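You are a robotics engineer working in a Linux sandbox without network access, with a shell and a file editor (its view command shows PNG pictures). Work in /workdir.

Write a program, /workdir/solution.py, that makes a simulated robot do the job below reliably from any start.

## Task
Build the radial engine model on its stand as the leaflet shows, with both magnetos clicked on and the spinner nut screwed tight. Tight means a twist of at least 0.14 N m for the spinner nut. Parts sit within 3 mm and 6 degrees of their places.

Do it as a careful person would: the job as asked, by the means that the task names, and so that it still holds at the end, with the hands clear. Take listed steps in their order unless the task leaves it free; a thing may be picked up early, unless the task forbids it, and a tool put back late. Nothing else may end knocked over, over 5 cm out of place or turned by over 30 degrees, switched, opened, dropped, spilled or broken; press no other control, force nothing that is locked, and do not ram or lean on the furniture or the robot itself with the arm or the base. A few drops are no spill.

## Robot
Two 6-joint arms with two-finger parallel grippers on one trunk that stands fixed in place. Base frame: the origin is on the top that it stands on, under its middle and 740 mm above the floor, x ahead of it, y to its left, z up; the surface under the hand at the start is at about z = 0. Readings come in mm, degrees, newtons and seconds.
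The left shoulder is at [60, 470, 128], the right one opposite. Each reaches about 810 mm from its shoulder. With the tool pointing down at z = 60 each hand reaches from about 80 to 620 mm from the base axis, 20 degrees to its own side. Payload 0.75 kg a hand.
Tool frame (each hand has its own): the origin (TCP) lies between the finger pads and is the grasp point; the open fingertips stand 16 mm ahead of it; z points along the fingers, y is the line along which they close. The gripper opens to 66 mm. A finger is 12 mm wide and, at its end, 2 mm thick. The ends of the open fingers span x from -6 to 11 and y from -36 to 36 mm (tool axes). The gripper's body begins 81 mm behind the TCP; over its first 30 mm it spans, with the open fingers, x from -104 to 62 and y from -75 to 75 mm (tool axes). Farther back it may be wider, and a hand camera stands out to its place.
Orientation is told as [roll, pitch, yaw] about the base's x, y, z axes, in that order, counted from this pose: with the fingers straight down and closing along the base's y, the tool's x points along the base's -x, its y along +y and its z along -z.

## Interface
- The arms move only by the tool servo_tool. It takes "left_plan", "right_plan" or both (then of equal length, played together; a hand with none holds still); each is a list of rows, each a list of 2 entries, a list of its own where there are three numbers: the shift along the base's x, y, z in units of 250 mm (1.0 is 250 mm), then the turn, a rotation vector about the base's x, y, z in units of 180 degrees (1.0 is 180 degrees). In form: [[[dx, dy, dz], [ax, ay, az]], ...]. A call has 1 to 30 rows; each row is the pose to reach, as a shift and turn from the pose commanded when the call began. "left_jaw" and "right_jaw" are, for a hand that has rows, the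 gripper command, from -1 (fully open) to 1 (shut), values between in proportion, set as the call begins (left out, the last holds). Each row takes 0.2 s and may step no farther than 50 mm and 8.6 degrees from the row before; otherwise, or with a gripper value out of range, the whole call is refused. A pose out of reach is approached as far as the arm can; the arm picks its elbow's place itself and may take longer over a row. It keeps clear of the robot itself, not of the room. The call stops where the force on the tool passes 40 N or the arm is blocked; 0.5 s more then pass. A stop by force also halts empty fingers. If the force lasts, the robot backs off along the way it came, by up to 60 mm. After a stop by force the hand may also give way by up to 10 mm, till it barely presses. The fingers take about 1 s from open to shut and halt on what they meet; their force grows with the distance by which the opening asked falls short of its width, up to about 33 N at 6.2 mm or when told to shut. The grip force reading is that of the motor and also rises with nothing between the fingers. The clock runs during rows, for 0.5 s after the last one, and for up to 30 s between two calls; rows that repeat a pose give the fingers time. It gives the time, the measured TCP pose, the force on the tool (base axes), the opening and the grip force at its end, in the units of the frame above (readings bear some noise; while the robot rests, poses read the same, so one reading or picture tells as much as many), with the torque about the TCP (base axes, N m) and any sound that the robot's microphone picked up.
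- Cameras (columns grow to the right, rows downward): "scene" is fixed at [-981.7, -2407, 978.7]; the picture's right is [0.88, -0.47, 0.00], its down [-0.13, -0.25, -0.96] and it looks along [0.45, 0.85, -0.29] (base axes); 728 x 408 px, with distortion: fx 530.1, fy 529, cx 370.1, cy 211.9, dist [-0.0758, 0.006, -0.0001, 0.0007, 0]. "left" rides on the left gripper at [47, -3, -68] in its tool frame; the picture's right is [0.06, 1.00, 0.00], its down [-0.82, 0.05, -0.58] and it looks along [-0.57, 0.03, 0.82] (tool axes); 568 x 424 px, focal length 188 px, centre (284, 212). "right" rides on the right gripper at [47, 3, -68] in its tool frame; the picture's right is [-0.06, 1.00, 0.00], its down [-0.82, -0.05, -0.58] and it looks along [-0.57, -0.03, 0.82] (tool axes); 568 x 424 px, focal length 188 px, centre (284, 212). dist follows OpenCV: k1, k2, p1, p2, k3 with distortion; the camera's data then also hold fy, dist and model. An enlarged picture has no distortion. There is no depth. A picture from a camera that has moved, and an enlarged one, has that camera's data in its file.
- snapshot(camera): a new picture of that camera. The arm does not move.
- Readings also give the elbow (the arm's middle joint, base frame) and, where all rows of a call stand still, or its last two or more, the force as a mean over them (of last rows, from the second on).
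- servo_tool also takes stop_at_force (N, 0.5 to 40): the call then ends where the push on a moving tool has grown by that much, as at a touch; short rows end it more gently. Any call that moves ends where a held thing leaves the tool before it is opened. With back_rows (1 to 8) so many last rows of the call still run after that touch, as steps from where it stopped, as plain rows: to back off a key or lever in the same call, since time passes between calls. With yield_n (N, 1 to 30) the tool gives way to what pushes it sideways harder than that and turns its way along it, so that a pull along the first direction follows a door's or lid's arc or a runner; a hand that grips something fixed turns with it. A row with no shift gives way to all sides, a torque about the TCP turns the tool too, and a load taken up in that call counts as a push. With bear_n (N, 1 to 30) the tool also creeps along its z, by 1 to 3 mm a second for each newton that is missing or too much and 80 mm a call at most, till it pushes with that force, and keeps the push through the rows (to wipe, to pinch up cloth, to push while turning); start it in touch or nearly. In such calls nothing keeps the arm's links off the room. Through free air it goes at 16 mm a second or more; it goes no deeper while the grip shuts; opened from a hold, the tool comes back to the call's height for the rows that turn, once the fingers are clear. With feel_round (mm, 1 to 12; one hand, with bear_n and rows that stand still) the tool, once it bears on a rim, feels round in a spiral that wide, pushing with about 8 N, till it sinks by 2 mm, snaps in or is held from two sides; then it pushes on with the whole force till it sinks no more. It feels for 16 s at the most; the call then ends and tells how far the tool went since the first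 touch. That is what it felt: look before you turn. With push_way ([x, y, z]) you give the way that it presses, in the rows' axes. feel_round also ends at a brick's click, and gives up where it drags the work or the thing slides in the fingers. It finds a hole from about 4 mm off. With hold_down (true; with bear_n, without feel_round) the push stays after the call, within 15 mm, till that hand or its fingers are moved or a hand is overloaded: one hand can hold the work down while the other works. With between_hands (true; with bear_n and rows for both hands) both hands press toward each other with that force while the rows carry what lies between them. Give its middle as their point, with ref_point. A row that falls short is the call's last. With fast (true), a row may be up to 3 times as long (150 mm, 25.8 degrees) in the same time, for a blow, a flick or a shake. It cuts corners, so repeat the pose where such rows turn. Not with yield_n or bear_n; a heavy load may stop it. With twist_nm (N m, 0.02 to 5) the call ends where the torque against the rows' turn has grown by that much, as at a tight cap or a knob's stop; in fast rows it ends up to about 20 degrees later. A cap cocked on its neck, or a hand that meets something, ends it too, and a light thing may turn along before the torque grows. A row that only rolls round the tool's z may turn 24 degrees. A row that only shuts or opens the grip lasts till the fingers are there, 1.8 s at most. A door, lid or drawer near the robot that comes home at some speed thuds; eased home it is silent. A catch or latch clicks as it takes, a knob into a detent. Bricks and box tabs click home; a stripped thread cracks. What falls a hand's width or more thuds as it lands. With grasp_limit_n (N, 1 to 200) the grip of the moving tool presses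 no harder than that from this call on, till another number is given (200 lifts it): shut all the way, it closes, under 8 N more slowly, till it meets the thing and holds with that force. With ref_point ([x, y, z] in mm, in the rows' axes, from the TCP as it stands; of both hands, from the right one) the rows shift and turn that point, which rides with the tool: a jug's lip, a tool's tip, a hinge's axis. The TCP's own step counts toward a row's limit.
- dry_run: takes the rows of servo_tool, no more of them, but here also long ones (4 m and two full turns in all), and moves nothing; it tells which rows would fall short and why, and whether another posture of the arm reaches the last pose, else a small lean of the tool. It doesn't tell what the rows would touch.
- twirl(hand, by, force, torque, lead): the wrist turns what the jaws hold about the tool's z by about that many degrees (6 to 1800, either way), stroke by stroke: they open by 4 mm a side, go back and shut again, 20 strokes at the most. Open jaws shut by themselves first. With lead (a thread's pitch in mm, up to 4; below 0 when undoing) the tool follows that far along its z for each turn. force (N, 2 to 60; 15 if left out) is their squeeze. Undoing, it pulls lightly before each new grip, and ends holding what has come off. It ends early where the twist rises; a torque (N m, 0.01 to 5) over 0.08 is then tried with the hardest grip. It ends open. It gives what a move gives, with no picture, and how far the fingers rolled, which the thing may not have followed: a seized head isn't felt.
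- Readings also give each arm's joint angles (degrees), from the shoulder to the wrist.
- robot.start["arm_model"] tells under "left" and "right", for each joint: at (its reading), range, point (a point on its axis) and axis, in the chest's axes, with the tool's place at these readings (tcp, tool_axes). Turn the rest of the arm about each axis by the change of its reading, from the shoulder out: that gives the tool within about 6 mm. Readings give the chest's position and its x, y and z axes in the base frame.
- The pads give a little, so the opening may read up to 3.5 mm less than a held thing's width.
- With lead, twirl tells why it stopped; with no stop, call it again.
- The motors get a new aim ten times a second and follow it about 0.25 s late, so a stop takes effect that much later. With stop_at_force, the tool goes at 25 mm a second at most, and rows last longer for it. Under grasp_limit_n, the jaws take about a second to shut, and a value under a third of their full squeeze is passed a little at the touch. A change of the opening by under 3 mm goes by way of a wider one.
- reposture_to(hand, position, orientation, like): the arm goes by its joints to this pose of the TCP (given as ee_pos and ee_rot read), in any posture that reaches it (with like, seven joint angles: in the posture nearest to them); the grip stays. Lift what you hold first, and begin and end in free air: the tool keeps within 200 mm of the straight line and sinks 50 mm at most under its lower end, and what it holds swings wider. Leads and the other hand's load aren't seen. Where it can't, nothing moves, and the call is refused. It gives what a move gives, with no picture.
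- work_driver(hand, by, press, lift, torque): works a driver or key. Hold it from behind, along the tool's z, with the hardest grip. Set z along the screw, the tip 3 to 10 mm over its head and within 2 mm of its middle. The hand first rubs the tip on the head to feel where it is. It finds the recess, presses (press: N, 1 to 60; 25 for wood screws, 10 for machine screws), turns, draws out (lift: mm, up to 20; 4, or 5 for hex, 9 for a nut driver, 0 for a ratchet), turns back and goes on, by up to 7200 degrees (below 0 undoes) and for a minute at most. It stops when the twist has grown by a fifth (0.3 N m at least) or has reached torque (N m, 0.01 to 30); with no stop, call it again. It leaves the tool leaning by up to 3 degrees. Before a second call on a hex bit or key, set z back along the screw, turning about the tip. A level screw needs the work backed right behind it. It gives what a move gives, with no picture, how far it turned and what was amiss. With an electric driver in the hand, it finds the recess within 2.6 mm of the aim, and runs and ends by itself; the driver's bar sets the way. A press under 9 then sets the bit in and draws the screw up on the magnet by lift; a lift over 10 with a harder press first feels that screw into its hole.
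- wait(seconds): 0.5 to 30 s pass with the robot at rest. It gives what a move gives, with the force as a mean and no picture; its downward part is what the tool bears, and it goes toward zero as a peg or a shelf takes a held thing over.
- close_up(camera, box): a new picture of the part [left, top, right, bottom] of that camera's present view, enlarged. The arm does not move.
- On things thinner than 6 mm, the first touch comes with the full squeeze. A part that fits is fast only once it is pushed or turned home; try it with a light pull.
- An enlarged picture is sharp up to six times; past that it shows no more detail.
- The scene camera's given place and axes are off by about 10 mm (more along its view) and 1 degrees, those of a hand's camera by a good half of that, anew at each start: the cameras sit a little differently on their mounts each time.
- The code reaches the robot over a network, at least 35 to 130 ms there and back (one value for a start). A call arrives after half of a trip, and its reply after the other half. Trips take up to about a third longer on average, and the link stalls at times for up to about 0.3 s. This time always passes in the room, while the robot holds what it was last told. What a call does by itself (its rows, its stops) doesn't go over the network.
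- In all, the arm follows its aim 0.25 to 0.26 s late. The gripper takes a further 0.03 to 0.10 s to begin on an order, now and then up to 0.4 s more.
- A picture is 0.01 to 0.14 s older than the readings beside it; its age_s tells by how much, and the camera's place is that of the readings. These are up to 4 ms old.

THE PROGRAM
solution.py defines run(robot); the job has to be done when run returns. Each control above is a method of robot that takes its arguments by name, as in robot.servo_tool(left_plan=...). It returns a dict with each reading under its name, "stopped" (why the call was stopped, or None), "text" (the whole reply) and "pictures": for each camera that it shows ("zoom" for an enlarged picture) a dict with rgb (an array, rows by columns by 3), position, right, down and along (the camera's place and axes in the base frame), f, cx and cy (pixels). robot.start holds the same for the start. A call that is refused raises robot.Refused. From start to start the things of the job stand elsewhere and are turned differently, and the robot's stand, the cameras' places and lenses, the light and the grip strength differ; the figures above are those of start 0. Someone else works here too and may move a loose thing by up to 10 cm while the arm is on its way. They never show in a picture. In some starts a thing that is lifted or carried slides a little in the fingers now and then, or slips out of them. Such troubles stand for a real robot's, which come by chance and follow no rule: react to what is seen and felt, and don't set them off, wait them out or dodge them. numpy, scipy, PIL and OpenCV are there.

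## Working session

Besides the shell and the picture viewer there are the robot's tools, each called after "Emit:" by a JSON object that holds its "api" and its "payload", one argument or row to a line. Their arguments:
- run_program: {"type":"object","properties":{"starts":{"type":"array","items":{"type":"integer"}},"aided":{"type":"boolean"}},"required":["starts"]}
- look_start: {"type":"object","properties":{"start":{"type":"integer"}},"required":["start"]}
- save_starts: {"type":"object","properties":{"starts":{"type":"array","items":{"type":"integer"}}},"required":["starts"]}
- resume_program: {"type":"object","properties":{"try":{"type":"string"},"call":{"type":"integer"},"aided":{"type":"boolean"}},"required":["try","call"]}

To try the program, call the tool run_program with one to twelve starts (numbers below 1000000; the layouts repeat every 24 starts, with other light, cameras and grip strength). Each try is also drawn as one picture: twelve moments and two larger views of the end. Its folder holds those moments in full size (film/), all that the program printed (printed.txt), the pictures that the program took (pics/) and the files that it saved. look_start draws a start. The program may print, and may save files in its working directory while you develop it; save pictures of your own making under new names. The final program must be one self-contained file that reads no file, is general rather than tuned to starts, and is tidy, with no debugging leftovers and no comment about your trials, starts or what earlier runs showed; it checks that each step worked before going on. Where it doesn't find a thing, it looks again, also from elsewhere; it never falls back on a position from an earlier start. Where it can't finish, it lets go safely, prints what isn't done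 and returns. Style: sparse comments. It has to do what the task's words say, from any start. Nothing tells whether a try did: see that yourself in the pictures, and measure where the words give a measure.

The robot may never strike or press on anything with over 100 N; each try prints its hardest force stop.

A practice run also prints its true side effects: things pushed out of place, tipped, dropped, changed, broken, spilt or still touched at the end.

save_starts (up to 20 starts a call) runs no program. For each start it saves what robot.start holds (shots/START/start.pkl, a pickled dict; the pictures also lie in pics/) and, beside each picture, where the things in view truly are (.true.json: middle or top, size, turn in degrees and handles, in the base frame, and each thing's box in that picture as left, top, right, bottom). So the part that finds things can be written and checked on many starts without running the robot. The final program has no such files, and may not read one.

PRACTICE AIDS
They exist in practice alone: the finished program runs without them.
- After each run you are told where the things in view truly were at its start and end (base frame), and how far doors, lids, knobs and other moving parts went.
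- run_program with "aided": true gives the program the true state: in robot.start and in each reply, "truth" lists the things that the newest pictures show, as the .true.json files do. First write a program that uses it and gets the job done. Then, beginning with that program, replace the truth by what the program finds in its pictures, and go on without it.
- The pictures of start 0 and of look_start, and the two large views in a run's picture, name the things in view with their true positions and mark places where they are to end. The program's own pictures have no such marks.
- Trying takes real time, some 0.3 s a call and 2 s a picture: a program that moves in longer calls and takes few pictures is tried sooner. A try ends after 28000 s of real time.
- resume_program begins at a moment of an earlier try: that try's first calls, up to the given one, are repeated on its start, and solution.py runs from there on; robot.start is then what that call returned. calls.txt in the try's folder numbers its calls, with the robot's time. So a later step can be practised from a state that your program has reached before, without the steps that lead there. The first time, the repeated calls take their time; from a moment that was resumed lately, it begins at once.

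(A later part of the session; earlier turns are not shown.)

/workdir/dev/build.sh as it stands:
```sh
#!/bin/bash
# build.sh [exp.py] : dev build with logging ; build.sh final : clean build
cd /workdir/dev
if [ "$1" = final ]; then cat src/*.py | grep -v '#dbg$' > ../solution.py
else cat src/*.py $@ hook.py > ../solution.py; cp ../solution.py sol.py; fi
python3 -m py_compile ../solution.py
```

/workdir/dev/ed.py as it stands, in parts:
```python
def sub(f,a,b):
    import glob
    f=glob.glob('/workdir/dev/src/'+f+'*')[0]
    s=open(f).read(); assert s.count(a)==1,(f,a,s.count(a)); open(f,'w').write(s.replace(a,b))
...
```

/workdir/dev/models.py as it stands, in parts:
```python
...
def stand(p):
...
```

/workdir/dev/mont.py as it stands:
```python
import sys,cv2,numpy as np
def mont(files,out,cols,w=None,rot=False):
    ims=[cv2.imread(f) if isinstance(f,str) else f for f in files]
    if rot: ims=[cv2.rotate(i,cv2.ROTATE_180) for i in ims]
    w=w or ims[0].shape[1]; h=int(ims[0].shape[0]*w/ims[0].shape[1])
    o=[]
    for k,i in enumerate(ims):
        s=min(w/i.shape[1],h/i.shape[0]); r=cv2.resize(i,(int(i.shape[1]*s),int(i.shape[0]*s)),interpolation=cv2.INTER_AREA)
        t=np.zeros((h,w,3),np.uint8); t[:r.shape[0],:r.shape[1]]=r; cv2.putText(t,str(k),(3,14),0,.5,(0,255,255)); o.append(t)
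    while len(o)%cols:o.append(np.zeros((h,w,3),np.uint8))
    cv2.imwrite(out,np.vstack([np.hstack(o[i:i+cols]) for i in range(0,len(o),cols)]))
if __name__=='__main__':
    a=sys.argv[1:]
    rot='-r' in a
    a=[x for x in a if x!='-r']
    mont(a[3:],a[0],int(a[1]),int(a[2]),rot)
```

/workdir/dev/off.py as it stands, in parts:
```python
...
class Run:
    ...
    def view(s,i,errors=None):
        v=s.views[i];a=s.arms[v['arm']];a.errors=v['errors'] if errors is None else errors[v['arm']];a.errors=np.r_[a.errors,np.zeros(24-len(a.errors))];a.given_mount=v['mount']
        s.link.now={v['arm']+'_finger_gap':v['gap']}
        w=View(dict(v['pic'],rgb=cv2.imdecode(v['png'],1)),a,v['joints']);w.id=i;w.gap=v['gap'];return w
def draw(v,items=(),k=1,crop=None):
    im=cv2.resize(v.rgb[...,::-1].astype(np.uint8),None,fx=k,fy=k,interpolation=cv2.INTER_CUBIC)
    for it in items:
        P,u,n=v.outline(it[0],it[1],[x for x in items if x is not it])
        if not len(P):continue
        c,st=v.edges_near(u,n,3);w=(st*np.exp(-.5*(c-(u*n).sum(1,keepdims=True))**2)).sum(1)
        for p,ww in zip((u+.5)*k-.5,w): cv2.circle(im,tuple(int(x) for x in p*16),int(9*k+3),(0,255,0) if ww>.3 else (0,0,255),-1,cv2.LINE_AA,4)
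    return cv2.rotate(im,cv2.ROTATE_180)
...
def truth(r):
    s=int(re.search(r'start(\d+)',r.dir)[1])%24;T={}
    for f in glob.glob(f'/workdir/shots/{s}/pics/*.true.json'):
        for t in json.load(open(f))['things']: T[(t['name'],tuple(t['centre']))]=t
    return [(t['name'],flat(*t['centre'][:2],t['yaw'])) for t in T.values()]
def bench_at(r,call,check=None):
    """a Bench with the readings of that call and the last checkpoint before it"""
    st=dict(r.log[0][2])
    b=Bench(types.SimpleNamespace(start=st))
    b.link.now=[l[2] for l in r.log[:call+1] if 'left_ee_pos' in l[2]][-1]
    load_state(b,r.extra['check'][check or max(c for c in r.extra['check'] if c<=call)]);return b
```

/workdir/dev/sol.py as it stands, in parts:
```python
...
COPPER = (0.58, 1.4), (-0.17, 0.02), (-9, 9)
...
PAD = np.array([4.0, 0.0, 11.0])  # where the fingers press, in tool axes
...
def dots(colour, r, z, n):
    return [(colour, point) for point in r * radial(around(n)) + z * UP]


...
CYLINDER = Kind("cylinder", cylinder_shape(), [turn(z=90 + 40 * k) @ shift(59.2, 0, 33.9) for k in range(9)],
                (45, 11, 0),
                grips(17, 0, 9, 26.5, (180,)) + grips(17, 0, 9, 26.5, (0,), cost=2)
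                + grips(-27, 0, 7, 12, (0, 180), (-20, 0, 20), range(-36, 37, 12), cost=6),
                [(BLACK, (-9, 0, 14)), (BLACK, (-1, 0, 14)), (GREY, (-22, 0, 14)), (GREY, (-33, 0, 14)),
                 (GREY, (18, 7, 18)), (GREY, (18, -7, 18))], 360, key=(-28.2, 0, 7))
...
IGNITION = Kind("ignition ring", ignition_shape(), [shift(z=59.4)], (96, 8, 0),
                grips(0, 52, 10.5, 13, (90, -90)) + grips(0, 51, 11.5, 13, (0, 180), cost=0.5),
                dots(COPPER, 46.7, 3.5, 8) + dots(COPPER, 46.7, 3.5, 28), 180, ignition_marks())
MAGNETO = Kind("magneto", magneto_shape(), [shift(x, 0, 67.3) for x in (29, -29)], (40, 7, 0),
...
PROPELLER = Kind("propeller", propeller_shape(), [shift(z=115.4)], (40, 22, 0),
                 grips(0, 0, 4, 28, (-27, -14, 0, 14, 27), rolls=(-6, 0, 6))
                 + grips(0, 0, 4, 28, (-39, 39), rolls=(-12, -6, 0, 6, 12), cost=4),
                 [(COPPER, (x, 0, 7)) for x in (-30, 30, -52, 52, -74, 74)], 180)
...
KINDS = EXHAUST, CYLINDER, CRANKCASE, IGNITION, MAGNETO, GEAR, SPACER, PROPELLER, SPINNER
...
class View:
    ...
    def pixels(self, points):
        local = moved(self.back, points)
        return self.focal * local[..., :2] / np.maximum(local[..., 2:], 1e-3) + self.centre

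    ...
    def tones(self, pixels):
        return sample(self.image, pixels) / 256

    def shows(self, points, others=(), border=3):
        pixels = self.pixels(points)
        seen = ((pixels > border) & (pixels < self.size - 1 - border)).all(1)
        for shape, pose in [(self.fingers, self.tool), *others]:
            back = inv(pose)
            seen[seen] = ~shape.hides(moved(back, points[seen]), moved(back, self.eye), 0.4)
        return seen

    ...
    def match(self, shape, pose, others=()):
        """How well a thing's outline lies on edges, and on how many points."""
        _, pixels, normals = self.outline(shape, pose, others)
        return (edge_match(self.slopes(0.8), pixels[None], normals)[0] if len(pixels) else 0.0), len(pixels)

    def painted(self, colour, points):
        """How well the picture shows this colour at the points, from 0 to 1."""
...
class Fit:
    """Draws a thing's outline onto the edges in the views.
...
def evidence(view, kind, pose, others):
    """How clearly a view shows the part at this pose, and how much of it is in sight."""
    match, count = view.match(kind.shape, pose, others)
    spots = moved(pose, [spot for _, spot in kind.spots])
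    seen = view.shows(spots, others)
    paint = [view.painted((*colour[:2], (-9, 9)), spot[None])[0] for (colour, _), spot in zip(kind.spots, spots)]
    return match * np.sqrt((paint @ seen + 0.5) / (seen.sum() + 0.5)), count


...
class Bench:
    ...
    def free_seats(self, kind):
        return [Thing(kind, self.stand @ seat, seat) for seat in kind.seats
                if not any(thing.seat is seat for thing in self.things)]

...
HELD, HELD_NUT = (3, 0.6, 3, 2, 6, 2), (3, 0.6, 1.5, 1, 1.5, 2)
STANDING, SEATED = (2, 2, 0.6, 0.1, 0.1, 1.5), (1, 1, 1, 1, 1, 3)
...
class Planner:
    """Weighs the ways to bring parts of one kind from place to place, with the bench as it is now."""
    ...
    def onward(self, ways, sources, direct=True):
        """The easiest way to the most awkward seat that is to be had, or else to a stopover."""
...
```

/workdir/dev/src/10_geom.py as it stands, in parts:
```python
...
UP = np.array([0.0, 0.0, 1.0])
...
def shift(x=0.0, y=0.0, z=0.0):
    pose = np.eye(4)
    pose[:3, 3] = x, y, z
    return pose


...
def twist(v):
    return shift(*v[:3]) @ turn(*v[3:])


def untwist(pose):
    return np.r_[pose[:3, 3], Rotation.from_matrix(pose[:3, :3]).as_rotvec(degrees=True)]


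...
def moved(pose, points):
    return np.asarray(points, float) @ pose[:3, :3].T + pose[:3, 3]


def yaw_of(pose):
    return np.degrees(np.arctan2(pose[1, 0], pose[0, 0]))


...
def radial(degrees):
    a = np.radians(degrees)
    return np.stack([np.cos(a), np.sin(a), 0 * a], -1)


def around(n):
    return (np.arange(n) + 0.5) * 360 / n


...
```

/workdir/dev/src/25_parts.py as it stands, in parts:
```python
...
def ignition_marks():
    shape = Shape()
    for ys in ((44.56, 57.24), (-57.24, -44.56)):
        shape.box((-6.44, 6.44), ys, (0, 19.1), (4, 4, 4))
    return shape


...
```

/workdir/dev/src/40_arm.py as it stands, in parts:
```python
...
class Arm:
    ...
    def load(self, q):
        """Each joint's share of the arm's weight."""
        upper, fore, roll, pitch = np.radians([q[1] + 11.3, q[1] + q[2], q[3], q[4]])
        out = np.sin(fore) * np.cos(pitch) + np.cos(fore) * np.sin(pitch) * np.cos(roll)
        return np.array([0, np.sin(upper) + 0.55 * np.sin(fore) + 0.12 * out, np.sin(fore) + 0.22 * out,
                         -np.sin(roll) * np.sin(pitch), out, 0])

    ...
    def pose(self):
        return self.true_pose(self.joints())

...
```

```bash
cd /workdir/dev && cat sh.py; grep -E '\[c[0-9]+ v1(0[5-9]|1[0-9]|2[0-3]) ' /workdir/runs/026_start33/notes.txt | grep -v -E 'settle|dry_run' | cut -c1-190; python3 sh.py 026_start33 3 r113 v114 v116 r119 v119 r121
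```

```text
# sh.py run cols v1 v2 ... : montage of overlays (vN) or raw (rN)
from off import *
r=Run(sys.argv[1]);ims=[]
for a in sys.argv[3:]:
    v=r.views[int(a.lstrip('r'))]
    im=cv2.imdecode(v['shown'][-1][1],1) if 'shown' in v and a[0]!='r' else cv2.rotate(cv2.imdecode(v['png'],1)[...,::-1],cv2.ROTATE_180)
    im=cv2.resize(im,(568,424),interpolation=cv2.INTER_AREA);cv2.putText(im,a,(5,20),0,.7,(0,255,255),2);ims.append(im)
c=int(sys.argv[2]);ims+=[ims[0]*0]*(-len(ims)%c)
cv2.imwrite('/tmp/m.png',np.vstack([np.hstack(ims[i:i+c]) for i in range(0,len(ims),c)]))
[c382 v105 t745]   stand (0.38717175, 415) 0.73 [ 0.07 -0.08  0.58 -0.07  0.07  0.01]
[c384 v105 t751]   lower 76.00 [-0.39 -0.13 75.92  0.09 -0.02  0.03] [ 2.5 -7.4  1.5] 31.90
[c385 v105 t753]   lower 61.00 [-0.72  0.61 63.09  0.12 -0.34  0.04] [ 0.  -2.2  1.5] 31.90
[c386 v105 t755]   lower 46.00 [ 0.14  0.48 49.28  0.09 -0.53  0.05] [-0.1 -0.2  3. ] 31.90
[c387 v105 t757]   lower 31.00 [-0.41  0.61 35.1   0.09 -0.53  0.06] [-0.9 -1.8  2.3] 31.90
[c388 v105 t758]   lower 16.00 [-0.68  0.24 18.42  0.09 -0.53  0.07] [ 1.2 -2.6  1.8] 31.90
[c389 v105 t760]   lower -3.00 [-0.52  0.24  1.13  0.05 -0.73  0.09] [ 0.2 -3.   2.8] 31.90
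[c390 v106 t760]   held front crankcase 31.90 0.67 [ 0.03 -0.02 -0.11 -0.07 -0.22  0.02]
[c390 v106 t760]   down front crankcase 1.24 [-0.46  0.24  1.24  0.06 -0.96  0.07]
[c394 v107 t766]   seated front crankcase 0.67 [-0.44  0.09  1.1  -0.37 -0.64 -0.01]
[c394 v107 t766] PICK ignition ring 1.70 right 0.31 [ 138.63 -234.49] 
[c397 v108 t777]   lying ignition ring 0.59 [ 0.59 -0.36 -0.9   0.01  0.09  0.48]
[c401 v108 t786]   grasp [-0.04 -0.01  0.51  0.06  0.15  0.18] [0.17 0.62 1.06 0.06 0.15 0.18] 12.80 32.9
[c403 v109 t788]   held ignition ring 12.80 0.71 [ 0.55 -0.05 -0.12  0.14  0.11 -0.54]
[c403 v109 t788] DELIVER 1.03 [275.99  55.95  59.4 ]
[c405 v110 t793]   stand (0.5132242, 815) 0.72 [-0.5   0.17 -0.27 -0.09 -0.1  -0.02]
[c408 v111 t797]   held ignition ring 12.80 0.60 [ 1.23  0.14 -2.02  0.41 -2.58  0.31]
[c409 v112 t797]   stand (0.50664157, 535) 0.72 [ 0.15  0.14 -0.2  -0.16 -0.17  0.06]
[c415 v112 t820]   lower -3.00 [ 0.16 -1.6   1.89 -0.37 -0.27 -0.25] [0.1 0.8 7.2] 12.80
[c416 v113 t820]   held ignition ring 12.80 0.60 [ 3.7  -0.8   5.8  -6.78 -3.1   1.05]
[c416 v113 t820]   down ignition ring -5.60 [-2.95 -5.67 -5.6   2.79  6.07 -2.79]
[c417 v113 t822]   lower -3.00 [-2.02 -4.15 -1.62 -0.49  0.08 -0.41] [2.3 5.5 7.5] 12.80
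[c418 v114 t822]   held ignition ring 12.80 0.54 [-8.03  0.48  2.13  7.15  6.65  0.04]
[c418 v114 t822]   down ignition ring 1.12 [ 0.63  1.52  1.12 -7.05 -7.04  0.85]
[c419 v114 t822] REFUSED servo_tool row 1 steps farther than a row can; nothing moved
[c419 v114 t822] TROUBLE servo_tool was refused: row 1 steps farther than a row can; nothing moved
[c419 v114 t822] DELIVER 1.76 [276.28  56.31  59.4 ]
[c421 v115 t825]   stand (0.46073186, 829) 0.71 [-0.05 -0.38 -0.02 -0.15 -0.13 -0.09]
[c424 v116 t830]   held ignition ring 12.80 0.57 [-0.23  0.47 -1.16 -0.28 -1.09 -0.61]
[c425 v117 t830]   stand (0.521762, 548) 0.73 [ 0.01  0.29 -0.12 -0.18 -0.16  0.08]
[c431 v117 t852]   lower -3.00 [ 0.28  0.79 -3.36  0.15 -0.14  0.33] [0.4 2.2 2.3] 12.80
[c432 v118 t852]   held ignition ring 12.80 0.65 [ 0.73  0.45 -0.57 -0.2  -0.68 -0.92]
[c432 v118 t852]   down ignition ring -3.26 [ 0.46  0.42 -3.26  0.84  0.22  1.19]
[c433 v118 t854]   lower -0.00 [-0.65  0.96 -2.68  0.28  0.49  0.23] [-3.6 -8.2 -0.3] 12.80
[c437 v119 t859]   seated ignition ring 0.53 [-1.07 -2.15 -0.21 -7.76 -0.86 -0.15]
[c437 v119 t859] TROUBLE the ignition ring does not sit right
[c437 v119 t859] PICK ignition ring 0.79 left 0.00 [278.39  55.37] 
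[c441 v120 t872]   lying ignition ring 0.46 [-1.06  5.61 -0.19  0.04 -0.05 15.02]
[c441 v120 t872] PICK ignition ring 0.85 left 0.00 [272.91  54.09] 
[c443 v121 t874]   lying ignition ring 0.55 [-0.2  -2.69  0.95 -0.06 -0.09 42.69]
[c443 v121 t874] PICK ignition ring 0.71 left 0.00 [275.38  54.67] 
[c445 v122 t880]   lying ignition ring 0.15 [ 1.95  8.16  2.    0.18 -0.07 -5.84]
[c445 v122 t880] TROUBLE the ignition ring is not where it wasTraceback (most recent call last):
  File "/workdir/dev/sh.py", line 5, in <module>
    v=r.views[int(a.lstrip('r'))]
              ~~~^^^^^^^^^^^^^^^
ValueError: invalid literal for int() with base 10: 'v114'
```

View /tmp/m.png

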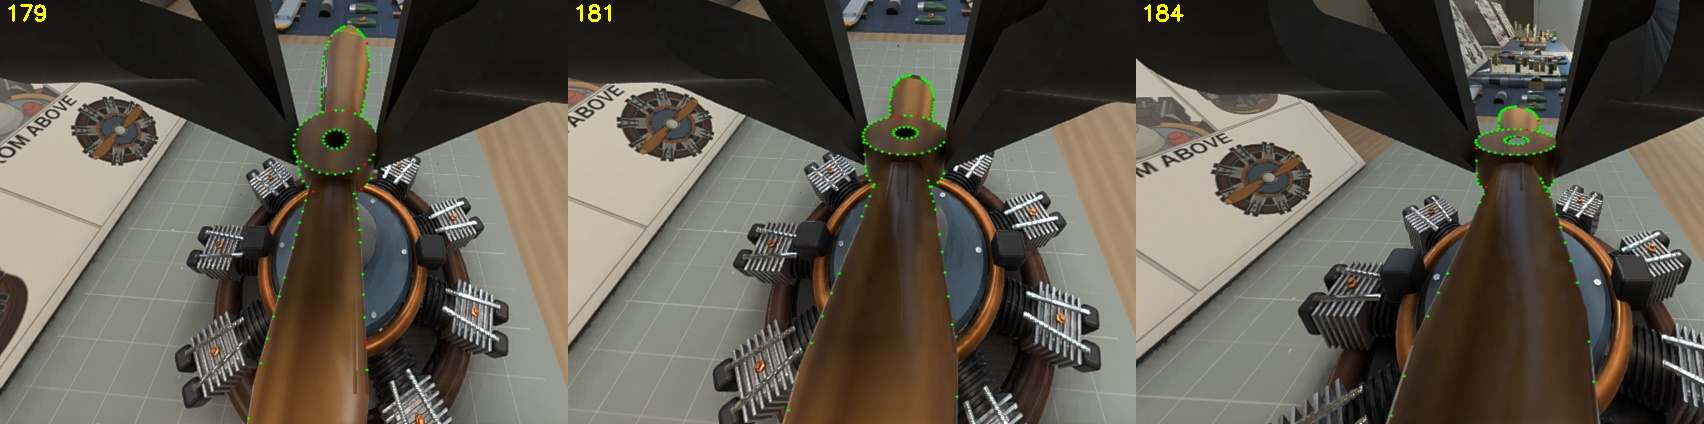

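```bash
cd /workdir/dev && python3 sh.py 026_start33 3 r113 113 114 r119 119 r121
```

```text
(no output)
```

View /tmp/m.png

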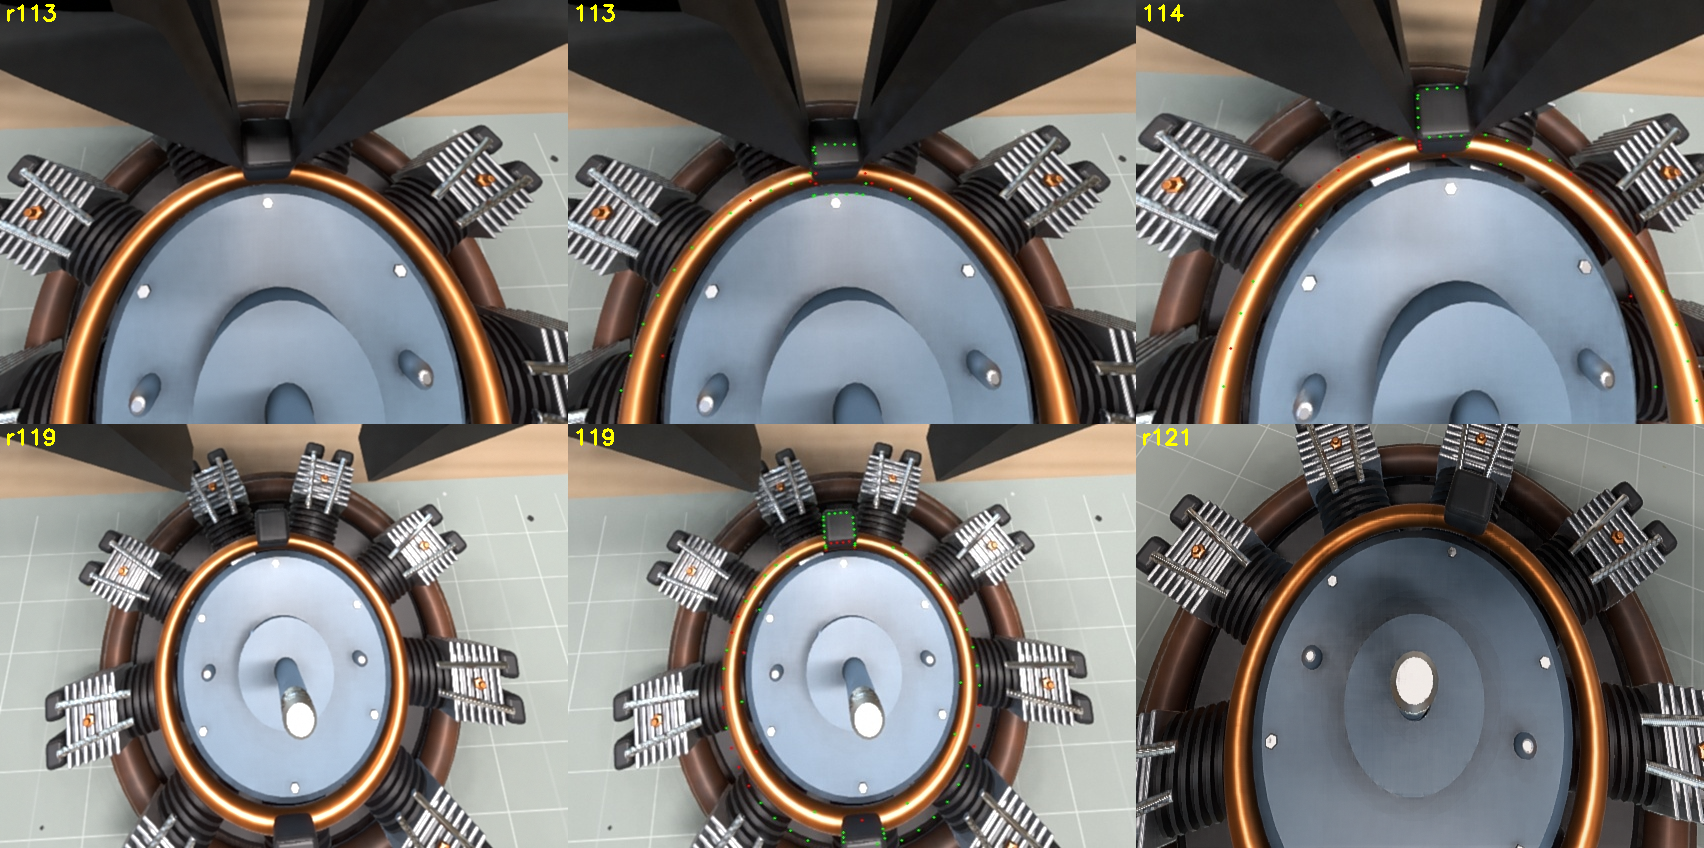

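```bash
cd /workdir/dev && cat > /tmp/a.py <<'E'
from off import *
name='026_start33';r=Run(name);ims=[]
for c in pickle.load(open('/workdir/dev/cases/'+name,'rb')):
    if c['view'] not in(119,113):continue
    kind=KINDS[c['kind']];b=bench_at(r,c['call']);view=r.view(c['view']);b.things=[t for t in b.things if t.kind is not IGNITION]
    model=b.model();stand=Fit([view], model, b.stand, STANDING, (4, 2.5, 1.5, 1), [(kind.shape, c['expected'])]).pose
    ex=stand@inv(b.stand)@c['expected'] if c['what']=='seated' else c['expected'];others=[(model,stand)]
    sl,ab=(SEATED,None) if c['what']=='seated' else (HELD,view.tool@shift(*PAD))
    for p,w in((ex,(5,3,2,1.5)),(ex,(2,1.5)),(ex@twist(c['change']),(5,3,2,1.5))):
        p=Fit([view],kind.shape,p,sl,w,others,ab).pose
        spots=moved(p,[s for _,s in kind.spots]);seen=view.shows(spots,others)
        print(c['view'],untwist(inv(ex)@p),view.match(kind.shape,p,others),evidence(view,kind,p,others),view.painted((*COPPER[:2],(-9,9)),spots)[seen].round(1))
        ims.append(draw(view,[(kind.shape,p)],1))
    px=view.pixels(moved(ex,[s for _,s in kind.spots]))[:,None];R,G,B=np.log(view.tones(px)[:,0]+8).T
    print((R-B).round(2),((R+B)/2-G).round(2))
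cv2.imwrite('/tmp/m.png',np.vstack([np.hstack(ims[:3]),np.hstack(ims[3:])]))
E
PYTHONPATH=. python3 /tmp/a.py
```

```text
Traceback (most recent call last):
  File "/tmp/a.py", line 1, in <module>
    from off import *
  File "/workdir/dev/off.py", line 2, in <module>
    import sol
  File "/workdir/dev/sol.py", line 10, in <module>
    import cv2
ModuleNotFoundError: No module named 'cv2'
```

View /tmp/m.png

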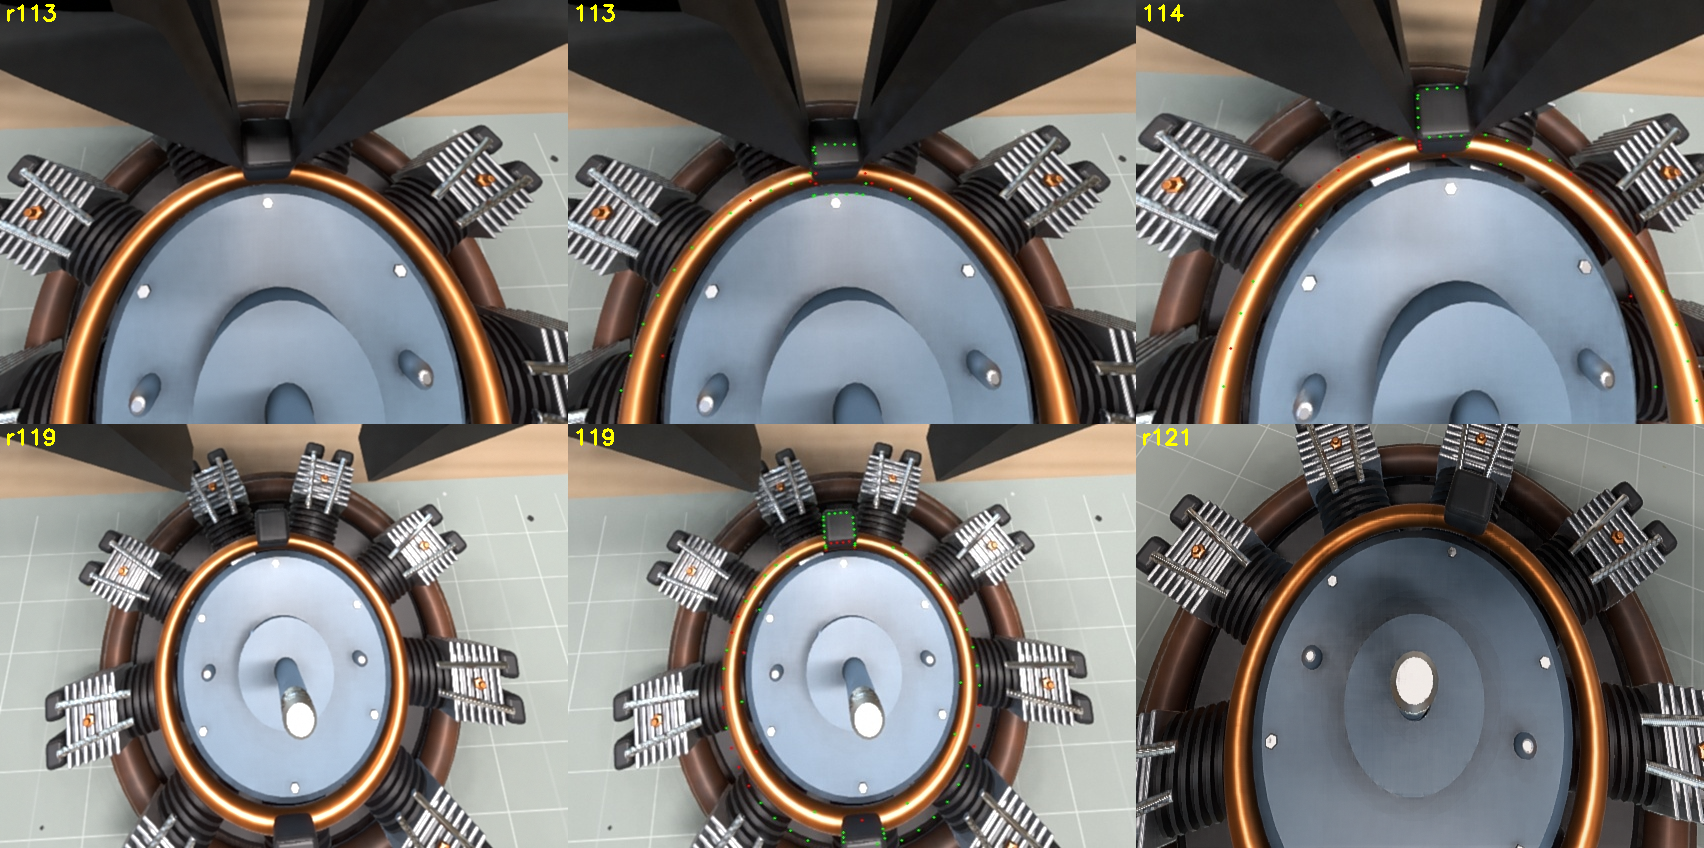

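```bash
cd /workdir/dev && PYTHONPATH=.:$PYTHONPATH python3 /tmp/a.py
```

```text
113 [-0.19  0.36  0.51 -3.05  0.66 -0.23] (0.6593182, 70) (0.469987510563702, 70) [1.  0.1 0.  0.9 1.  1.  1.  0.4 0.  1.  0.  0.  0.  0.  0.  0.4 0.7 1.  1. ]
113 [-0.36  0.01  0.39 -1.16  0.19 -0.35] (0.64474547, 68) (0.4537823145519387, 68) [1.  0.5 0.  0.7 1.  1.  1.  0.6 0.  1.  0.  0.  0.  0.  0.  0.1 0.2 1.  1. ]
113 [  3.42  -0.26   3.66 -10.32  -2.55   2.96] (0.5835982, 60) (0.34893409284637744, 60) [0.1 0.  1.  0.  0.  0.  0.1 1.  0.9 0.9 0.  0.  1.  0.5 0.  0.  0.  1.  0. ]
[ 0.52  0.39  0.39  0.83  1.19 -0.26 -0.28  0.63  0.71  0.57  0.48  0.34  0.25  0.57 -0.21 -0.07  0.36  0.29  0.54  0.65  0.81  1.1   1.25  1.3   0.36 -0.29 -0.26 -0.25 -0.4  -0.26 -0.28 -0.28  0.64
  1.12  0.68  0.96] [-0.1  -0.09 -0.08 -0.06 -0.05 -0.01 -0.02 -0.09 -0.08 -0.1  -0.1  -0.1  -0.08 -0.09  0.02  0.07 -0.08 -0.07 -0.08 -0.08 -0.06 -0.07 -0.06 -0.05  0.12 -0.01 -0.01 -0.   -0.02 -0.01 -0.02 -0.01  0.
 -0.05 -0.09 -0.07]
119 [-1.1   0.02  0.02 -0.35 -0.9  -0.21] (0.6841781, 121) (0.1420672193474153, 121) [0.  0.  0.3 0.  0.  0.  0.  0.  0.  0.  0.  0.  0.  0.  0.  0.  0.8 0.  0.  0.  0.  0.  0.  0.  0.  0.  0.  0.  0.  0.  0.  0.  0.  0.  0.  0. ]
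119 [-1.13  0.02  0.06 -0.33 -0.86 -0.21] (0.6830413, 121) (0.14375309790391527, 121) [0.  0.  0.3 0.  0.  0.  0.  0.  0.  0.  0.  0.  0.  0.  0.  0.  0.8 0.  0.  0.  0.  0.  0.  0.  0.  0.  0.  0.  0.  0.  0.  0.  0.  0.  0.  0. ]
119 [-0.84 -2.02 -1.4  -8.77 -1.79 -0.24] (0.6320397, 107) (0.5162824277835794, 107) [1.  1.  1.  0.  1.  1.  0.9 0.  1.  1.  1.  1.  1.  0.  0.  1.  1.  1.  1.  0.  0.  0.  1.  1.  1.  0.  0.  0.8 1.  1.  1.  0.1 0. ]
[ 0.32  0.32  0.52  0.61  0.82  0.58  0.11  0.28  0.37  0.34  0.31  0.3   0.29  0.33  0.08 -0.01  0.52  0.32  0.32  0.5   0.64  0.68  0.79  0.77  0.8   0.8   0.71  0.54 -0.01  0.4   0.12  0.1   0.13
  0.2   0.27  0.33] [-0.04 -0.05 -0.12 -0.05 -0.05 -0.04 -0.04 -0.06 -0.05 -0.04 -0.03 -0.03 -0.02 -0.06  0.04  0.01 -0.12 -0.09 -0.05 -0.05 -0.05 -0.03 -0.05 -0.04 -0.04 -0.04 -0.04 -0.05  0.08 -0.   -0.04 -0.04 -0.05
 -0.06 -0.06 -0.06]
```

```bash
cd /workdir/dev && cat >> /tmp/a.py <<'E'
view=r.view(119);p=Fit([view],kind.shape,ex,sl,(2,1.5),others,ab).pose
for dr in(0,1.5,2.3,-1.5,-2.3):
    sp=moved(p,(46.7+dr)*radial(around(14))+3.5*UP);print(dr,view.tones(view.pixels(sp)[:,None])[:,0].round().astype(int).tolist(),view.painted((*COPPER[:2],(-9,9)),sp).round(1))
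E
PYTHONPATH=.:$PYTHONPATH python3 /tmp/a.py | tail -5
```

```text
0 [[253, 239, 201], [253, 244, 218], [252, 241, 203], [80, 78, 80], [250, 226, 161], [254, 240, 193], [254, 244, 196], [255, 249, 216], [254, 247, 220], [254, 243, 213], [39, 40, 45], [254, 236, 195], [253, 232, 184], [252, 231, 185]] [0. 0. 0. 0. 0. 0. 0. 0. 0. 0. 0. 0. 0. 0.]
1.5 [[200, 138, 87], [183, 121, 76], [139, 80, 41], [102, 99, 100], [184, 111, 56], [223, 134, 71], [200, 120, 64], [232, 157, 96], [229, 157, 97], [230, 161, 99], [42, 45, 52], [228, 161, 101], [210, 147, 92], [208, 148, 94]] [1. 1. 1. 0. 1. 1. 1. 1. 1. 1. 0. 1. 1. 1.]
2.3 [[135, 73, 35], [127, 68, 32], [104, 57, 29], [91, 89, 90], [174, 112, 68], [160, 92, 48], [159, 91, 49], [190, 117, 67], [176, 102, 54], [178, 97, 44], [43, 47, 54], [167, 87, 37], [139, 72, 31], [137, 72, 32]] [1. 1. 1. 0. 1. 1. 1. 1. 1. 1. 0. 1. 1. 1.]
-1.5 [[183, 114, 67], [166, 102, 59], [160, 100, 57], [42, 42, 46], [154, 99, 55], [159, 101, 58], [152, 93, 50], [141, 79, 36], [128, 67, 28], [120, 63, 27], [38, 32, 33], [155, 84, 39], [207, 117, 57], [161, 90, 45]] [1. 1. 1. 0. 1. 1. 1. 1. 1. 1. 0. 1. 1. 1.]
-2.3 [[115, 68, 40], [108, 62, 32], [103, 56, 27], [45, 44, 48], [88, 47, 21], [95, 49, 21], [89, 46, 20], [85, 43, 18], [80, 41, 17], [83, 46, 21], [61, 37, 23], [96, 53, 25], [104, 53, 21], [99, 52, 26]] [1.  1.  1.  0.  1.  1.  1.  1.  1.  1.  0.9 1.  1.  1. ]
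```

```bash
cd /workdir/dev && cat ed.py && cat > /tmp/e.py <<'E'
from ed import *
sub('35','''    seen = view.shows(spots, others)
    paint =''','''    glare = view.tones(view.pixels(spots)[:, None]).max((1, 2)) > 240
    seen = view.shows(spots, others) & ~glare
    paint =''')
sub('27','''dots(COPPER, 46.7, 3.5, 8) + dots(COPPER, 46.7, 3.5, 28), 180, ignition_marks())''','''dots(COPPER, 46.7, 3.5, 8) + dots(COPPER, 44.8, 3.5, 16) + dots(COPPER, 48.6, 3.5, 16),
                180, ignition_marks())''')
E
PYTHONPATH=. python3 /tmp/e.py && ./build.sh && timeout 550 python3 t10.py igni 025 026 2>&1 | cut -c1-200 | grep -E 'igni|prop|bras'
```

```text
def sub(f,a,b):
    import glob
    f=glob.glob('/workdir/dev/src/'+f+'*')[0]
    s=open(f).read(); assert s.count(a)==1,(f,a,s.count(a)); open(f,'w').write(s.replace(a,b))
def between(f,a,b,new):
    import glob
    f=glob.glob('/workdir/dev/src/'+f+'*')[0]
    s=open(f).read(); i=s.index(a); j=s.index(b,i) if b else len(s); open(f,'w').write(s[:i]+new+s[j:])
025_start39 109 seated igni 0.61 [-1.   0.4  0.4 -0.5 -0.2  5.2] -> 0.66 same
025_start39 116 seated igni 0.59 [ 1.   1.5 -0.1 -0.3 -0.6 -4.4] -> 0.56 same
025_start39 152 held bras 0.48 [ 0.1 -0.  -0.5  0.3  3.6 -0.1] -> 0.47 same
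025_start39 162 held prop 0.43 [-0.   0.2 -0.  -3.2 -0.2 -5.9] -> 0.42 same
025_start39 164 held prop 0.32 [-0.7  0.2  1.3  2.3 -0.7  5.2] -> 0.22 [ 0.1  0.1  0.1 -0.5  0.6 -0.5]
026_start25 159 held prop 0.63 [ 0.1  0.  -0.9  3.7 13.9  5.1] -> 0.64 same
026_start31 142 held bras 0.72 [-0.1 -0.1 -0.1 -0.1  4.4  0.1] -> 0.72 same
026_start31 145 held bras 0.73 [-0.4  0.  -0.   0.   3.9 -0. ] -> 0.73 same
026_start33 113 held igni 0.6 [ 3.7 -0.8  5.8 -6.8 -3.1  1. ] -> 0.66 [-1.9 -0.2  2.6  0.1  3.7  0.9]
026_start33 114 held igni 0.54 [-8.   0.5  2.1  7.2  6.6  0. ] -> 0.58 [-9.   0.7  5.8  7.5 11.   0.5]
026_start33 116 held igni 0.57 [-0.2  0.5 -1.2 -0.3 -1.1 -0.6] -> 0.64 [ 2.9  0.9 -4.3  0.4 -5.1 -0.6]
026_start33 119 seated igni 0.53 [-1.1 -2.2 -0.2 -7.8 -0.9 -0.2] -> 0.68 [-1.1  0.   0.  -0.4 -0.9 -0.2]
026_start34 181 held prop 0.65 [-0.3 -0.  -1.5 -0.3 20.4 -1.4] -> 0.65 same
026_start34 184 held prop 0.51 [-0.  -0.  -0.3 -0.8  8.5 -1.7] -> 0.50 same
026_start36 131 held igni 0.67 [ 0.3 -0.6  0.5 -3.8 -0.3 -1.1] -> 0.62 [ 0.   0.1  0.5 -0.2 -0.3 -0.7]
```

```bash
cd /workdir/dev && cat > /tmp/a.py <<'E'
from off import *
name='026_start33';r=Run(name);ims=[]
for c in pickle.load(open('/workdir/dev/cases/'+name,'rb')):
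    if c['view'] not in(116,113):continue
    kind=KINDS[c['kind']];b=bench_at(r,c['call']);view=r.view(c['view']);b.things=[t for t in b.things if t.kind is not IGNITION]
    ex=c['expected'];others=[(b.model(),b.stand)];ab=view.tool@shift(*PAD)
    ch={113:[-1.9,-.2,2.6,.1,3.7,.9],116:[2.9,.9,-4.3,.4,-5.1,-.6]}[c['view']]
    for p,w in((ex,(2,1.5)),(ab@twist(ch)@inv(ab)@ex,(2,1.5))):
        p=Fit([view],kind.shape,p,HELD,w,others,ab).pose
        print(c['view'],untwist(inv(ab)@p@inv(ex)@ab),evidence(view,kind,p,others),untwist(inv(view.tool)@p))
        ims.append(draw(view,[(kind.shape,p)],1.5))
cv2.imwrite('/tmp/m.png',np.vstack([np.hstack(ims[:2]),np.hstack(ims[2:])]))
for c in pickle.load(open('/workdir/dev/cases/'+name,'rb')):
    if c['view'] in(109,111,118):print(c['view'],untwist(inv(r.view(c['view']).tool)@c['expected']))
E
PYTHONPATH=.:$PYTHONPATH python3 /tmp/a.py
```

```text
113 [-0.39  0.03  0.53  0.29  0.91  0.81] (0.6395617295872353, 62) [  52.87    0.27   34.45 -121.1   120.39  -11.47]
113 [-1.9  -0.16  2.69  0.46  3.77  1.13] (0.6642477389473073, 61) [  52.44    0.3    34.12 -122.86  121.55   -8.33]
116 [ 2.91  0.93 -4.32  0.44 -5.1  -0.55] (0.6411967862259714, 71) [  50.78   -0.14   38.72 -119.33  118.84  -13.41]
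116 [ 3.09  1.   -4.48  0.88 -5.57  0.01] (0.6486775143593433, 71) [  50.7     0.14   38.93 -119.4   117.82  -13.36]
109 [  52.18    0.     34.76 -121.82  122.18  -10.91]
111 [  52.77   -0.56   34.55 -121.25  122.78  -10.7 ]
118 [  49.77   -0.28   38.74 -121.82  121.39  -10.13]
```

```bash
cd /workdir/dev && cat p1.py; cat > /tmp/a.py <<'E'
from off import *
for s in range(24):
    T=truth(types.SimpleNamespace(dir='start%d'%s))
    st=[p for n,p in T if 'stand' in n][0];pr=[p for n,p in T if 'propeller' in n][0]
    print(s,st[:2,3],round(yaw_of(st)),pr[:2,3],round(yaw_of(pr)),round(norm((pr-st)[:2,3])),sorted((round(norm((p-st)[:2,3])),n[:8]) for n,p in T if 'stand' not in n)[:4])
E
PYTHONPATH=.:$PYTHONPATH python3 /tmp/a.py
```

```text
# planner on all layouts with true poses
from off import *
import time
r=Run('012');b0=bench_at(r,136);sol.note=lambda *a:None
N={'exhaust':EXHAUST,'cylinder':CYLINDER,'crankcase':CRANKCASE,'ignition':IGNITION,'magneto':MAGNETO,'gear':GEAR,'spacer':SPACER,'propeller':PROPELLER,'spinner':SPINNER}
move=float(sys.argv[1]);g=np.random.default_rng(int(move))
for s in eval(sys.argv[2]):
    b=bench_at(r,136);b.things=[];rr=types.SimpleNamespace(dir='start%d'%s)
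    for n,p in truth(rr):
        if 'stand' in n:b.stand=p
        for k,v in N.items():
            if k in n:b.things.append(Thing(v,p))
    pr=b.loose(PROPELLER)
    b.leaflet=flat(533,b.stand[1,3]);b.wall=max(590,b.stand[1,3]+560)
    for k in range(200):
        st=shift(*move*radial(g.uniform(0,360)))@b.stand
        if clearance(np.array([[*st[:2,3],8,90]]),[(x,inv(p)) for x,p in b.scenery() if x is not STAND],5)>0: b.stand=st;break
    out=[];t0=time.time();tm=0
    for kind in KINDS:
        o=''
        while b.free_seats(kind) and b.loose(kind):
            src=b.loose(kind);t1=time.time();P=Planner(b,kind,src[0] if len(src)==1 else None)
            try:p=P.onward(P.ways,src)
            except Trouble: o+=' FAIL';src[0].seat=P.seats[0].seat;src[0].pose=P.seats[0].pose;continue
            tm=max(tm,time.time()-t1);p.source.pose,p.source.seat=p.target.pose,p.target.seat
            if p.cost>4.5 or p.target.seat is None:o+=' %s%.0f%s'%(p.arm.name[0],p.cost,'>'*(p.target.seat is None))
        if o:out.append(kind.name.split()[-1][:4]+o)
    print(s,b.stand[:2,3].round(),'%.0f/%.0fs'%(time.time()-t0,tm),'; '.join(out),flush=True)
0 [325. 164.] -90 [454. 189.] -88 131 [(131, 'wooden p'), (170, 'engine c'), (183, 'engine c'), (193, 'gear hou')]
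1 [322.  81.] -177 [500.  90.] -89 178 [(148, 'engine c'), (178, 'wooden p'), (188, 'gear hou'), (194, 'engine c')]
2 [351.  71.] -93 [487.  75.] -92 136 [(136, 'wooden p'), (201, 'engine c'), (205, 'engine c'), (210, 'engine c')]
3 [330. 130.] -90 [499. 129.] -88 169 [(169, 'wooden p'), (172, 'engine c'), (182, 'engine c'), (202, 'engine c')]
4 [342.  28.] -89 [471.  -8.] -89 134 [(134, 'engine c'), (134, 'wooden p'), (161, 'engine c'), (177, 'front cr')]
5 [314. 117.] 92 [496. 109.] 94 182 [(134, 'engine c'), (161, 'engine c'), (170, 'engine c'), (182, 'engine c')]
6 [280.  30.] -90 [435.  88.] -90 165 [(132, 'engine c'), (139, 'engine c'), (161, 'engine c'), (165, 'wooden p')]
7 [352.  90.] -93 [478.  70.] -88 128 [(128, 'wooden p'), (158, 'engine c'), (176, 'gear hou'), (185, 'front cr')]
8 [327. 184.] -89 [465. 210.] -83 140 [(140, 'wooden p'), (156, 'engine c'), (211, 'engine c'), (213, 'engine c')]
9 [333.  96.] -89 [492. 130.] -96 163 [(144, 'engine c'), (163, 'wooden p'), (182, 'engine c'), (208, 'engine c')]
10 [333.  63.] -89 [489.  71.] -80 156 [(156, 'wooden p'), (157, 'engine c'), (211, 'front cr'), (226, 'exhaust ')]
11 [331.  67.] -91 [494.  86.] -93 164 [(151, 'engine c'), (164, 'wooden p'), (166, 'front cr'), (192, 'engine c')]
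12 [318.  25.] -90 [483.  46.] -83 166 [(141, 'engine c'), (166, 'wooden p'), (171, 'engine c'), (181, 'front cr')]
13 [336.  92.] -88 [471.  66.] -84 137 [(137, 'wooden p'), (158, 'engine c'), (160, 'engine c'), (188, 'engine c')]
14 [332.  28.] -90 [469.  78.] -84 146 [(146, 'wooden p'), (207, 'front cr'), (212, 'magneto'), (215, 'engine c')]
15 [343.  41.] -90 [478.  45.] -88 135 [(129, 'engine c'), (135, 'wooden p'), (180, 'engine c'), (185, 'engine c')]
16 [325.  40.] -90 [467.  53.] -102 143 [(143, 'wooden p'), (164, 'engine c'), (164, 'engine c'), (191, 'front cr')]
17 [344. 123.] -87 [475. 172.] -89 140 [(140, 'wooden p'), (150, 'engine c'), (182, 'front cr'), (192, 'gear hou')]
18 [330.  80.] -90 [482.  69.] -89 152 [(149, 'gear hou'), (152, 'wooden p'), (165, 'engine c'), (168, 'engine c')]
19 [162. 102.] 176 [490. 119.] -90 328 [(178, 'front cr'), (193, 'engine c'), (195, 'engine c'), (214, 'engine c')]
20 [330.  80.] -90 [502. 153.] -91 187 [(157, 'engine c'), (173, 'engine c'), (175, 'engine c'), (187, 'wooden p')]
21 [320.  72.] -87 [448. 135.] -91 143 [(143, 'wooden p'), (150, 'engine c'), (174, 'front cr'), (177, 'engine c')]
22 [222.  60.] -8 [474.  21.] -102 255 [(158, 'engine c'), (175, 'front cr'), (182, 'engine c'), (252, 'gear hou')]
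23 [330.  80.] -90 [478.  96.] -97 149 [(149, 'wooden p'), (171, 'engine c'), (171, 'engine c'), (180, 'front cr')]
```

```bash
cd /workdir/dev && nproc && python3 - <<'E'
s=open('p1.py').read()
s=s.replace("""        o=''
        while""","""        o=''
        if kind is CYLINDER and norm((pr[0].pose-b.stand)[:2,3])<=142:
            P=Planner(b,PROPELLER,pr[0])
            try:p=P.onward(P.ways,pr);pr[0].pose=p.target.pose;o+=' (room %s%.0f %s)'%(p.arm.name[0],p.cost,pr[0].pose[:2,3].round())
            except Trouble:o+=' NOROOM'
        while""")
open('p1.py','w').write(s)
E
for k in 0 1 2 3; do OMP_NUM_THREADS=1 timeout 570 python3 p1.py 0 "range($k,24,4)" > /tmp/p$k.txt 2>&1 & done; wait; cat /tmp/p?.txt | sort -n
```

```text
2
```

```bash
cd /workdir/dev && ls -la /tmp/p?.txt; OMP_NUM_THREADS=1 timeout -s INT 60 python3 p1.py 0 "[1]" 2>&1 | tail -30
```

```text
-rw-r--r-- 1 agent agent 0 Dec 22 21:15 /tmp/p0.txt
-rw-r--r-- 1 agent agent 0 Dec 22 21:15 /tmp/p1.txt
-rw-r--r-- 1 agent agent 0 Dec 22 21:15 /tmp/p2.txt
-rw-r--r-- 1 agent agent 0 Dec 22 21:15 /tmp/p3.txt
  File "/workdir/dev/p1.py", line 27, in <module>
    try:p=P.onward(P.ways,src)
          ~~~~~~~~^^^^^^^^^^^^
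  File "/workdir/dev/sol.py", line 1598, in onward
    for plan in itertools.chain(plans, (self.easiest(ways, sources, places) for places in self.stopovers())):
                ~~~~~~~~~~~~~~~^^^^^^^^^^^^^^^^^^^^^^^^^^^^^^^^^^^^^^^^^^^^^^^^^^^^^^^^^^^^^^^^^^^^^^^^^^^^^
  File "/workdir/dev/sol.py", line 1598, in <genexpr>
    for plan in itertools.chain(plans, (self.easiest(ways, sources, places) for places in self.stopovers())):
                                                                                          ~~~~~~~~~~~~~~^^
  File "/workdir/dev/sol.py", line 1590, in stopovers
    costs = [self.easiest(self.ways, [place], self.seats).cost for place in places]
             ~~~~~~~~~~~~^^^^^^^^^^^^^^^^^^^^^^^^^^^^^^^^
  File "/workdir/dev/sol.py", line 1579, in easiest
    place = min(places, key=lambda place: self.effort(arm, grip, place)[0])
  File "/workdir/dev/sol.py", line 1579, in <lambda>
    place = min(places, key=lambda place: self.effort(arm, grip, place)[0])
                                          ~~~~~~~~~~~^^^^^^^^^^^^^^^^^^
  File "/workdir/dev/sol.py", line 1565, in effort
    cost = strain(arm, poses, grip.width + spread, obstacles, grip in self.kind.grips)
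  File "/workdir/dev/sol.py", line 1512, in strain
    room = clearance(balls, obstacles + [(OWN_BODY, shift(*-arm.shoulder[:2]))], 8)
  File "/workdir/dev/sol.py", line 1171, in clearance
    most = shape.distance(moved(back, balls[:, :3]), balls[:, 3], most)
  File "/workdir/dev/sol.py", line 204, in distance
    most = min(most, ((centres[near] @ planes[:, :3].T + planes[:, 3]).max(1) - radii[near]).min())
                      ~~~~~~~~~~~~~~~~~~~~~~~~~~~~~~~~~~~~~~~~~~~~~~~~~~~~^^^
    def _amax(a, axis=None, out=None, keepdims=False,
    
KeyboardInterrupt
```

```bash
cd /workdir/dev && python3 - <<'E'
s=open('p1.py').read()
s=s.replace("        if o:out","        b.things+=b.free_seats(kind)\n        if o:out")
open('p1.py','w').write(s)
E
for k in 0 1; do OMP_NUM_THREADS=1 timeout 400 python3 p1.py 0 "[0,2,4,7,8,13,15,17,16,21,14,23][$k::2]" > /tmp/p$k.txt 2>&1 & done; wait; cat /tmp/p[01].txt | sort -n
```

```text
0 [325. 164.] 8/3s ring l5; cyli (room l1 [310. -56.]); spac r0>
2 [351.  71.] 6/2s ring r5; cyli (room l3 [ 330. -149.])
4 [342.  28.] 5/2s ring r5; cyli (room r2 [ 410. -172.])
7 [352.  90.] 7/2s ring r5; cyli (room l4 [ 410. -110.]) l5; spac r5
8 [327. 184.] 7/3s ring l5; cyli (room l1 [330. -56.]); spac r0>
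13 [336.  92.] 7/2s ring r5; cyli (room r4 [ 410. -128.]) l3>; ring r5
14 [332.  28.] 5/2s ring r5; cyli l5
15 [343.  41.] 7/2s ring r5; cyli (room r3 [ 410. -159.]) r5 l17>
16 [325.  40.] 4/2s ring r5
17 [344. 123.] 6/3s ring l5; cyli (room l2 [410. -77.]); spac r6
21 [320.  72.] 4/2s ring r5
23 [330.  80.] 5/2s ring r5; cyli l14>
```

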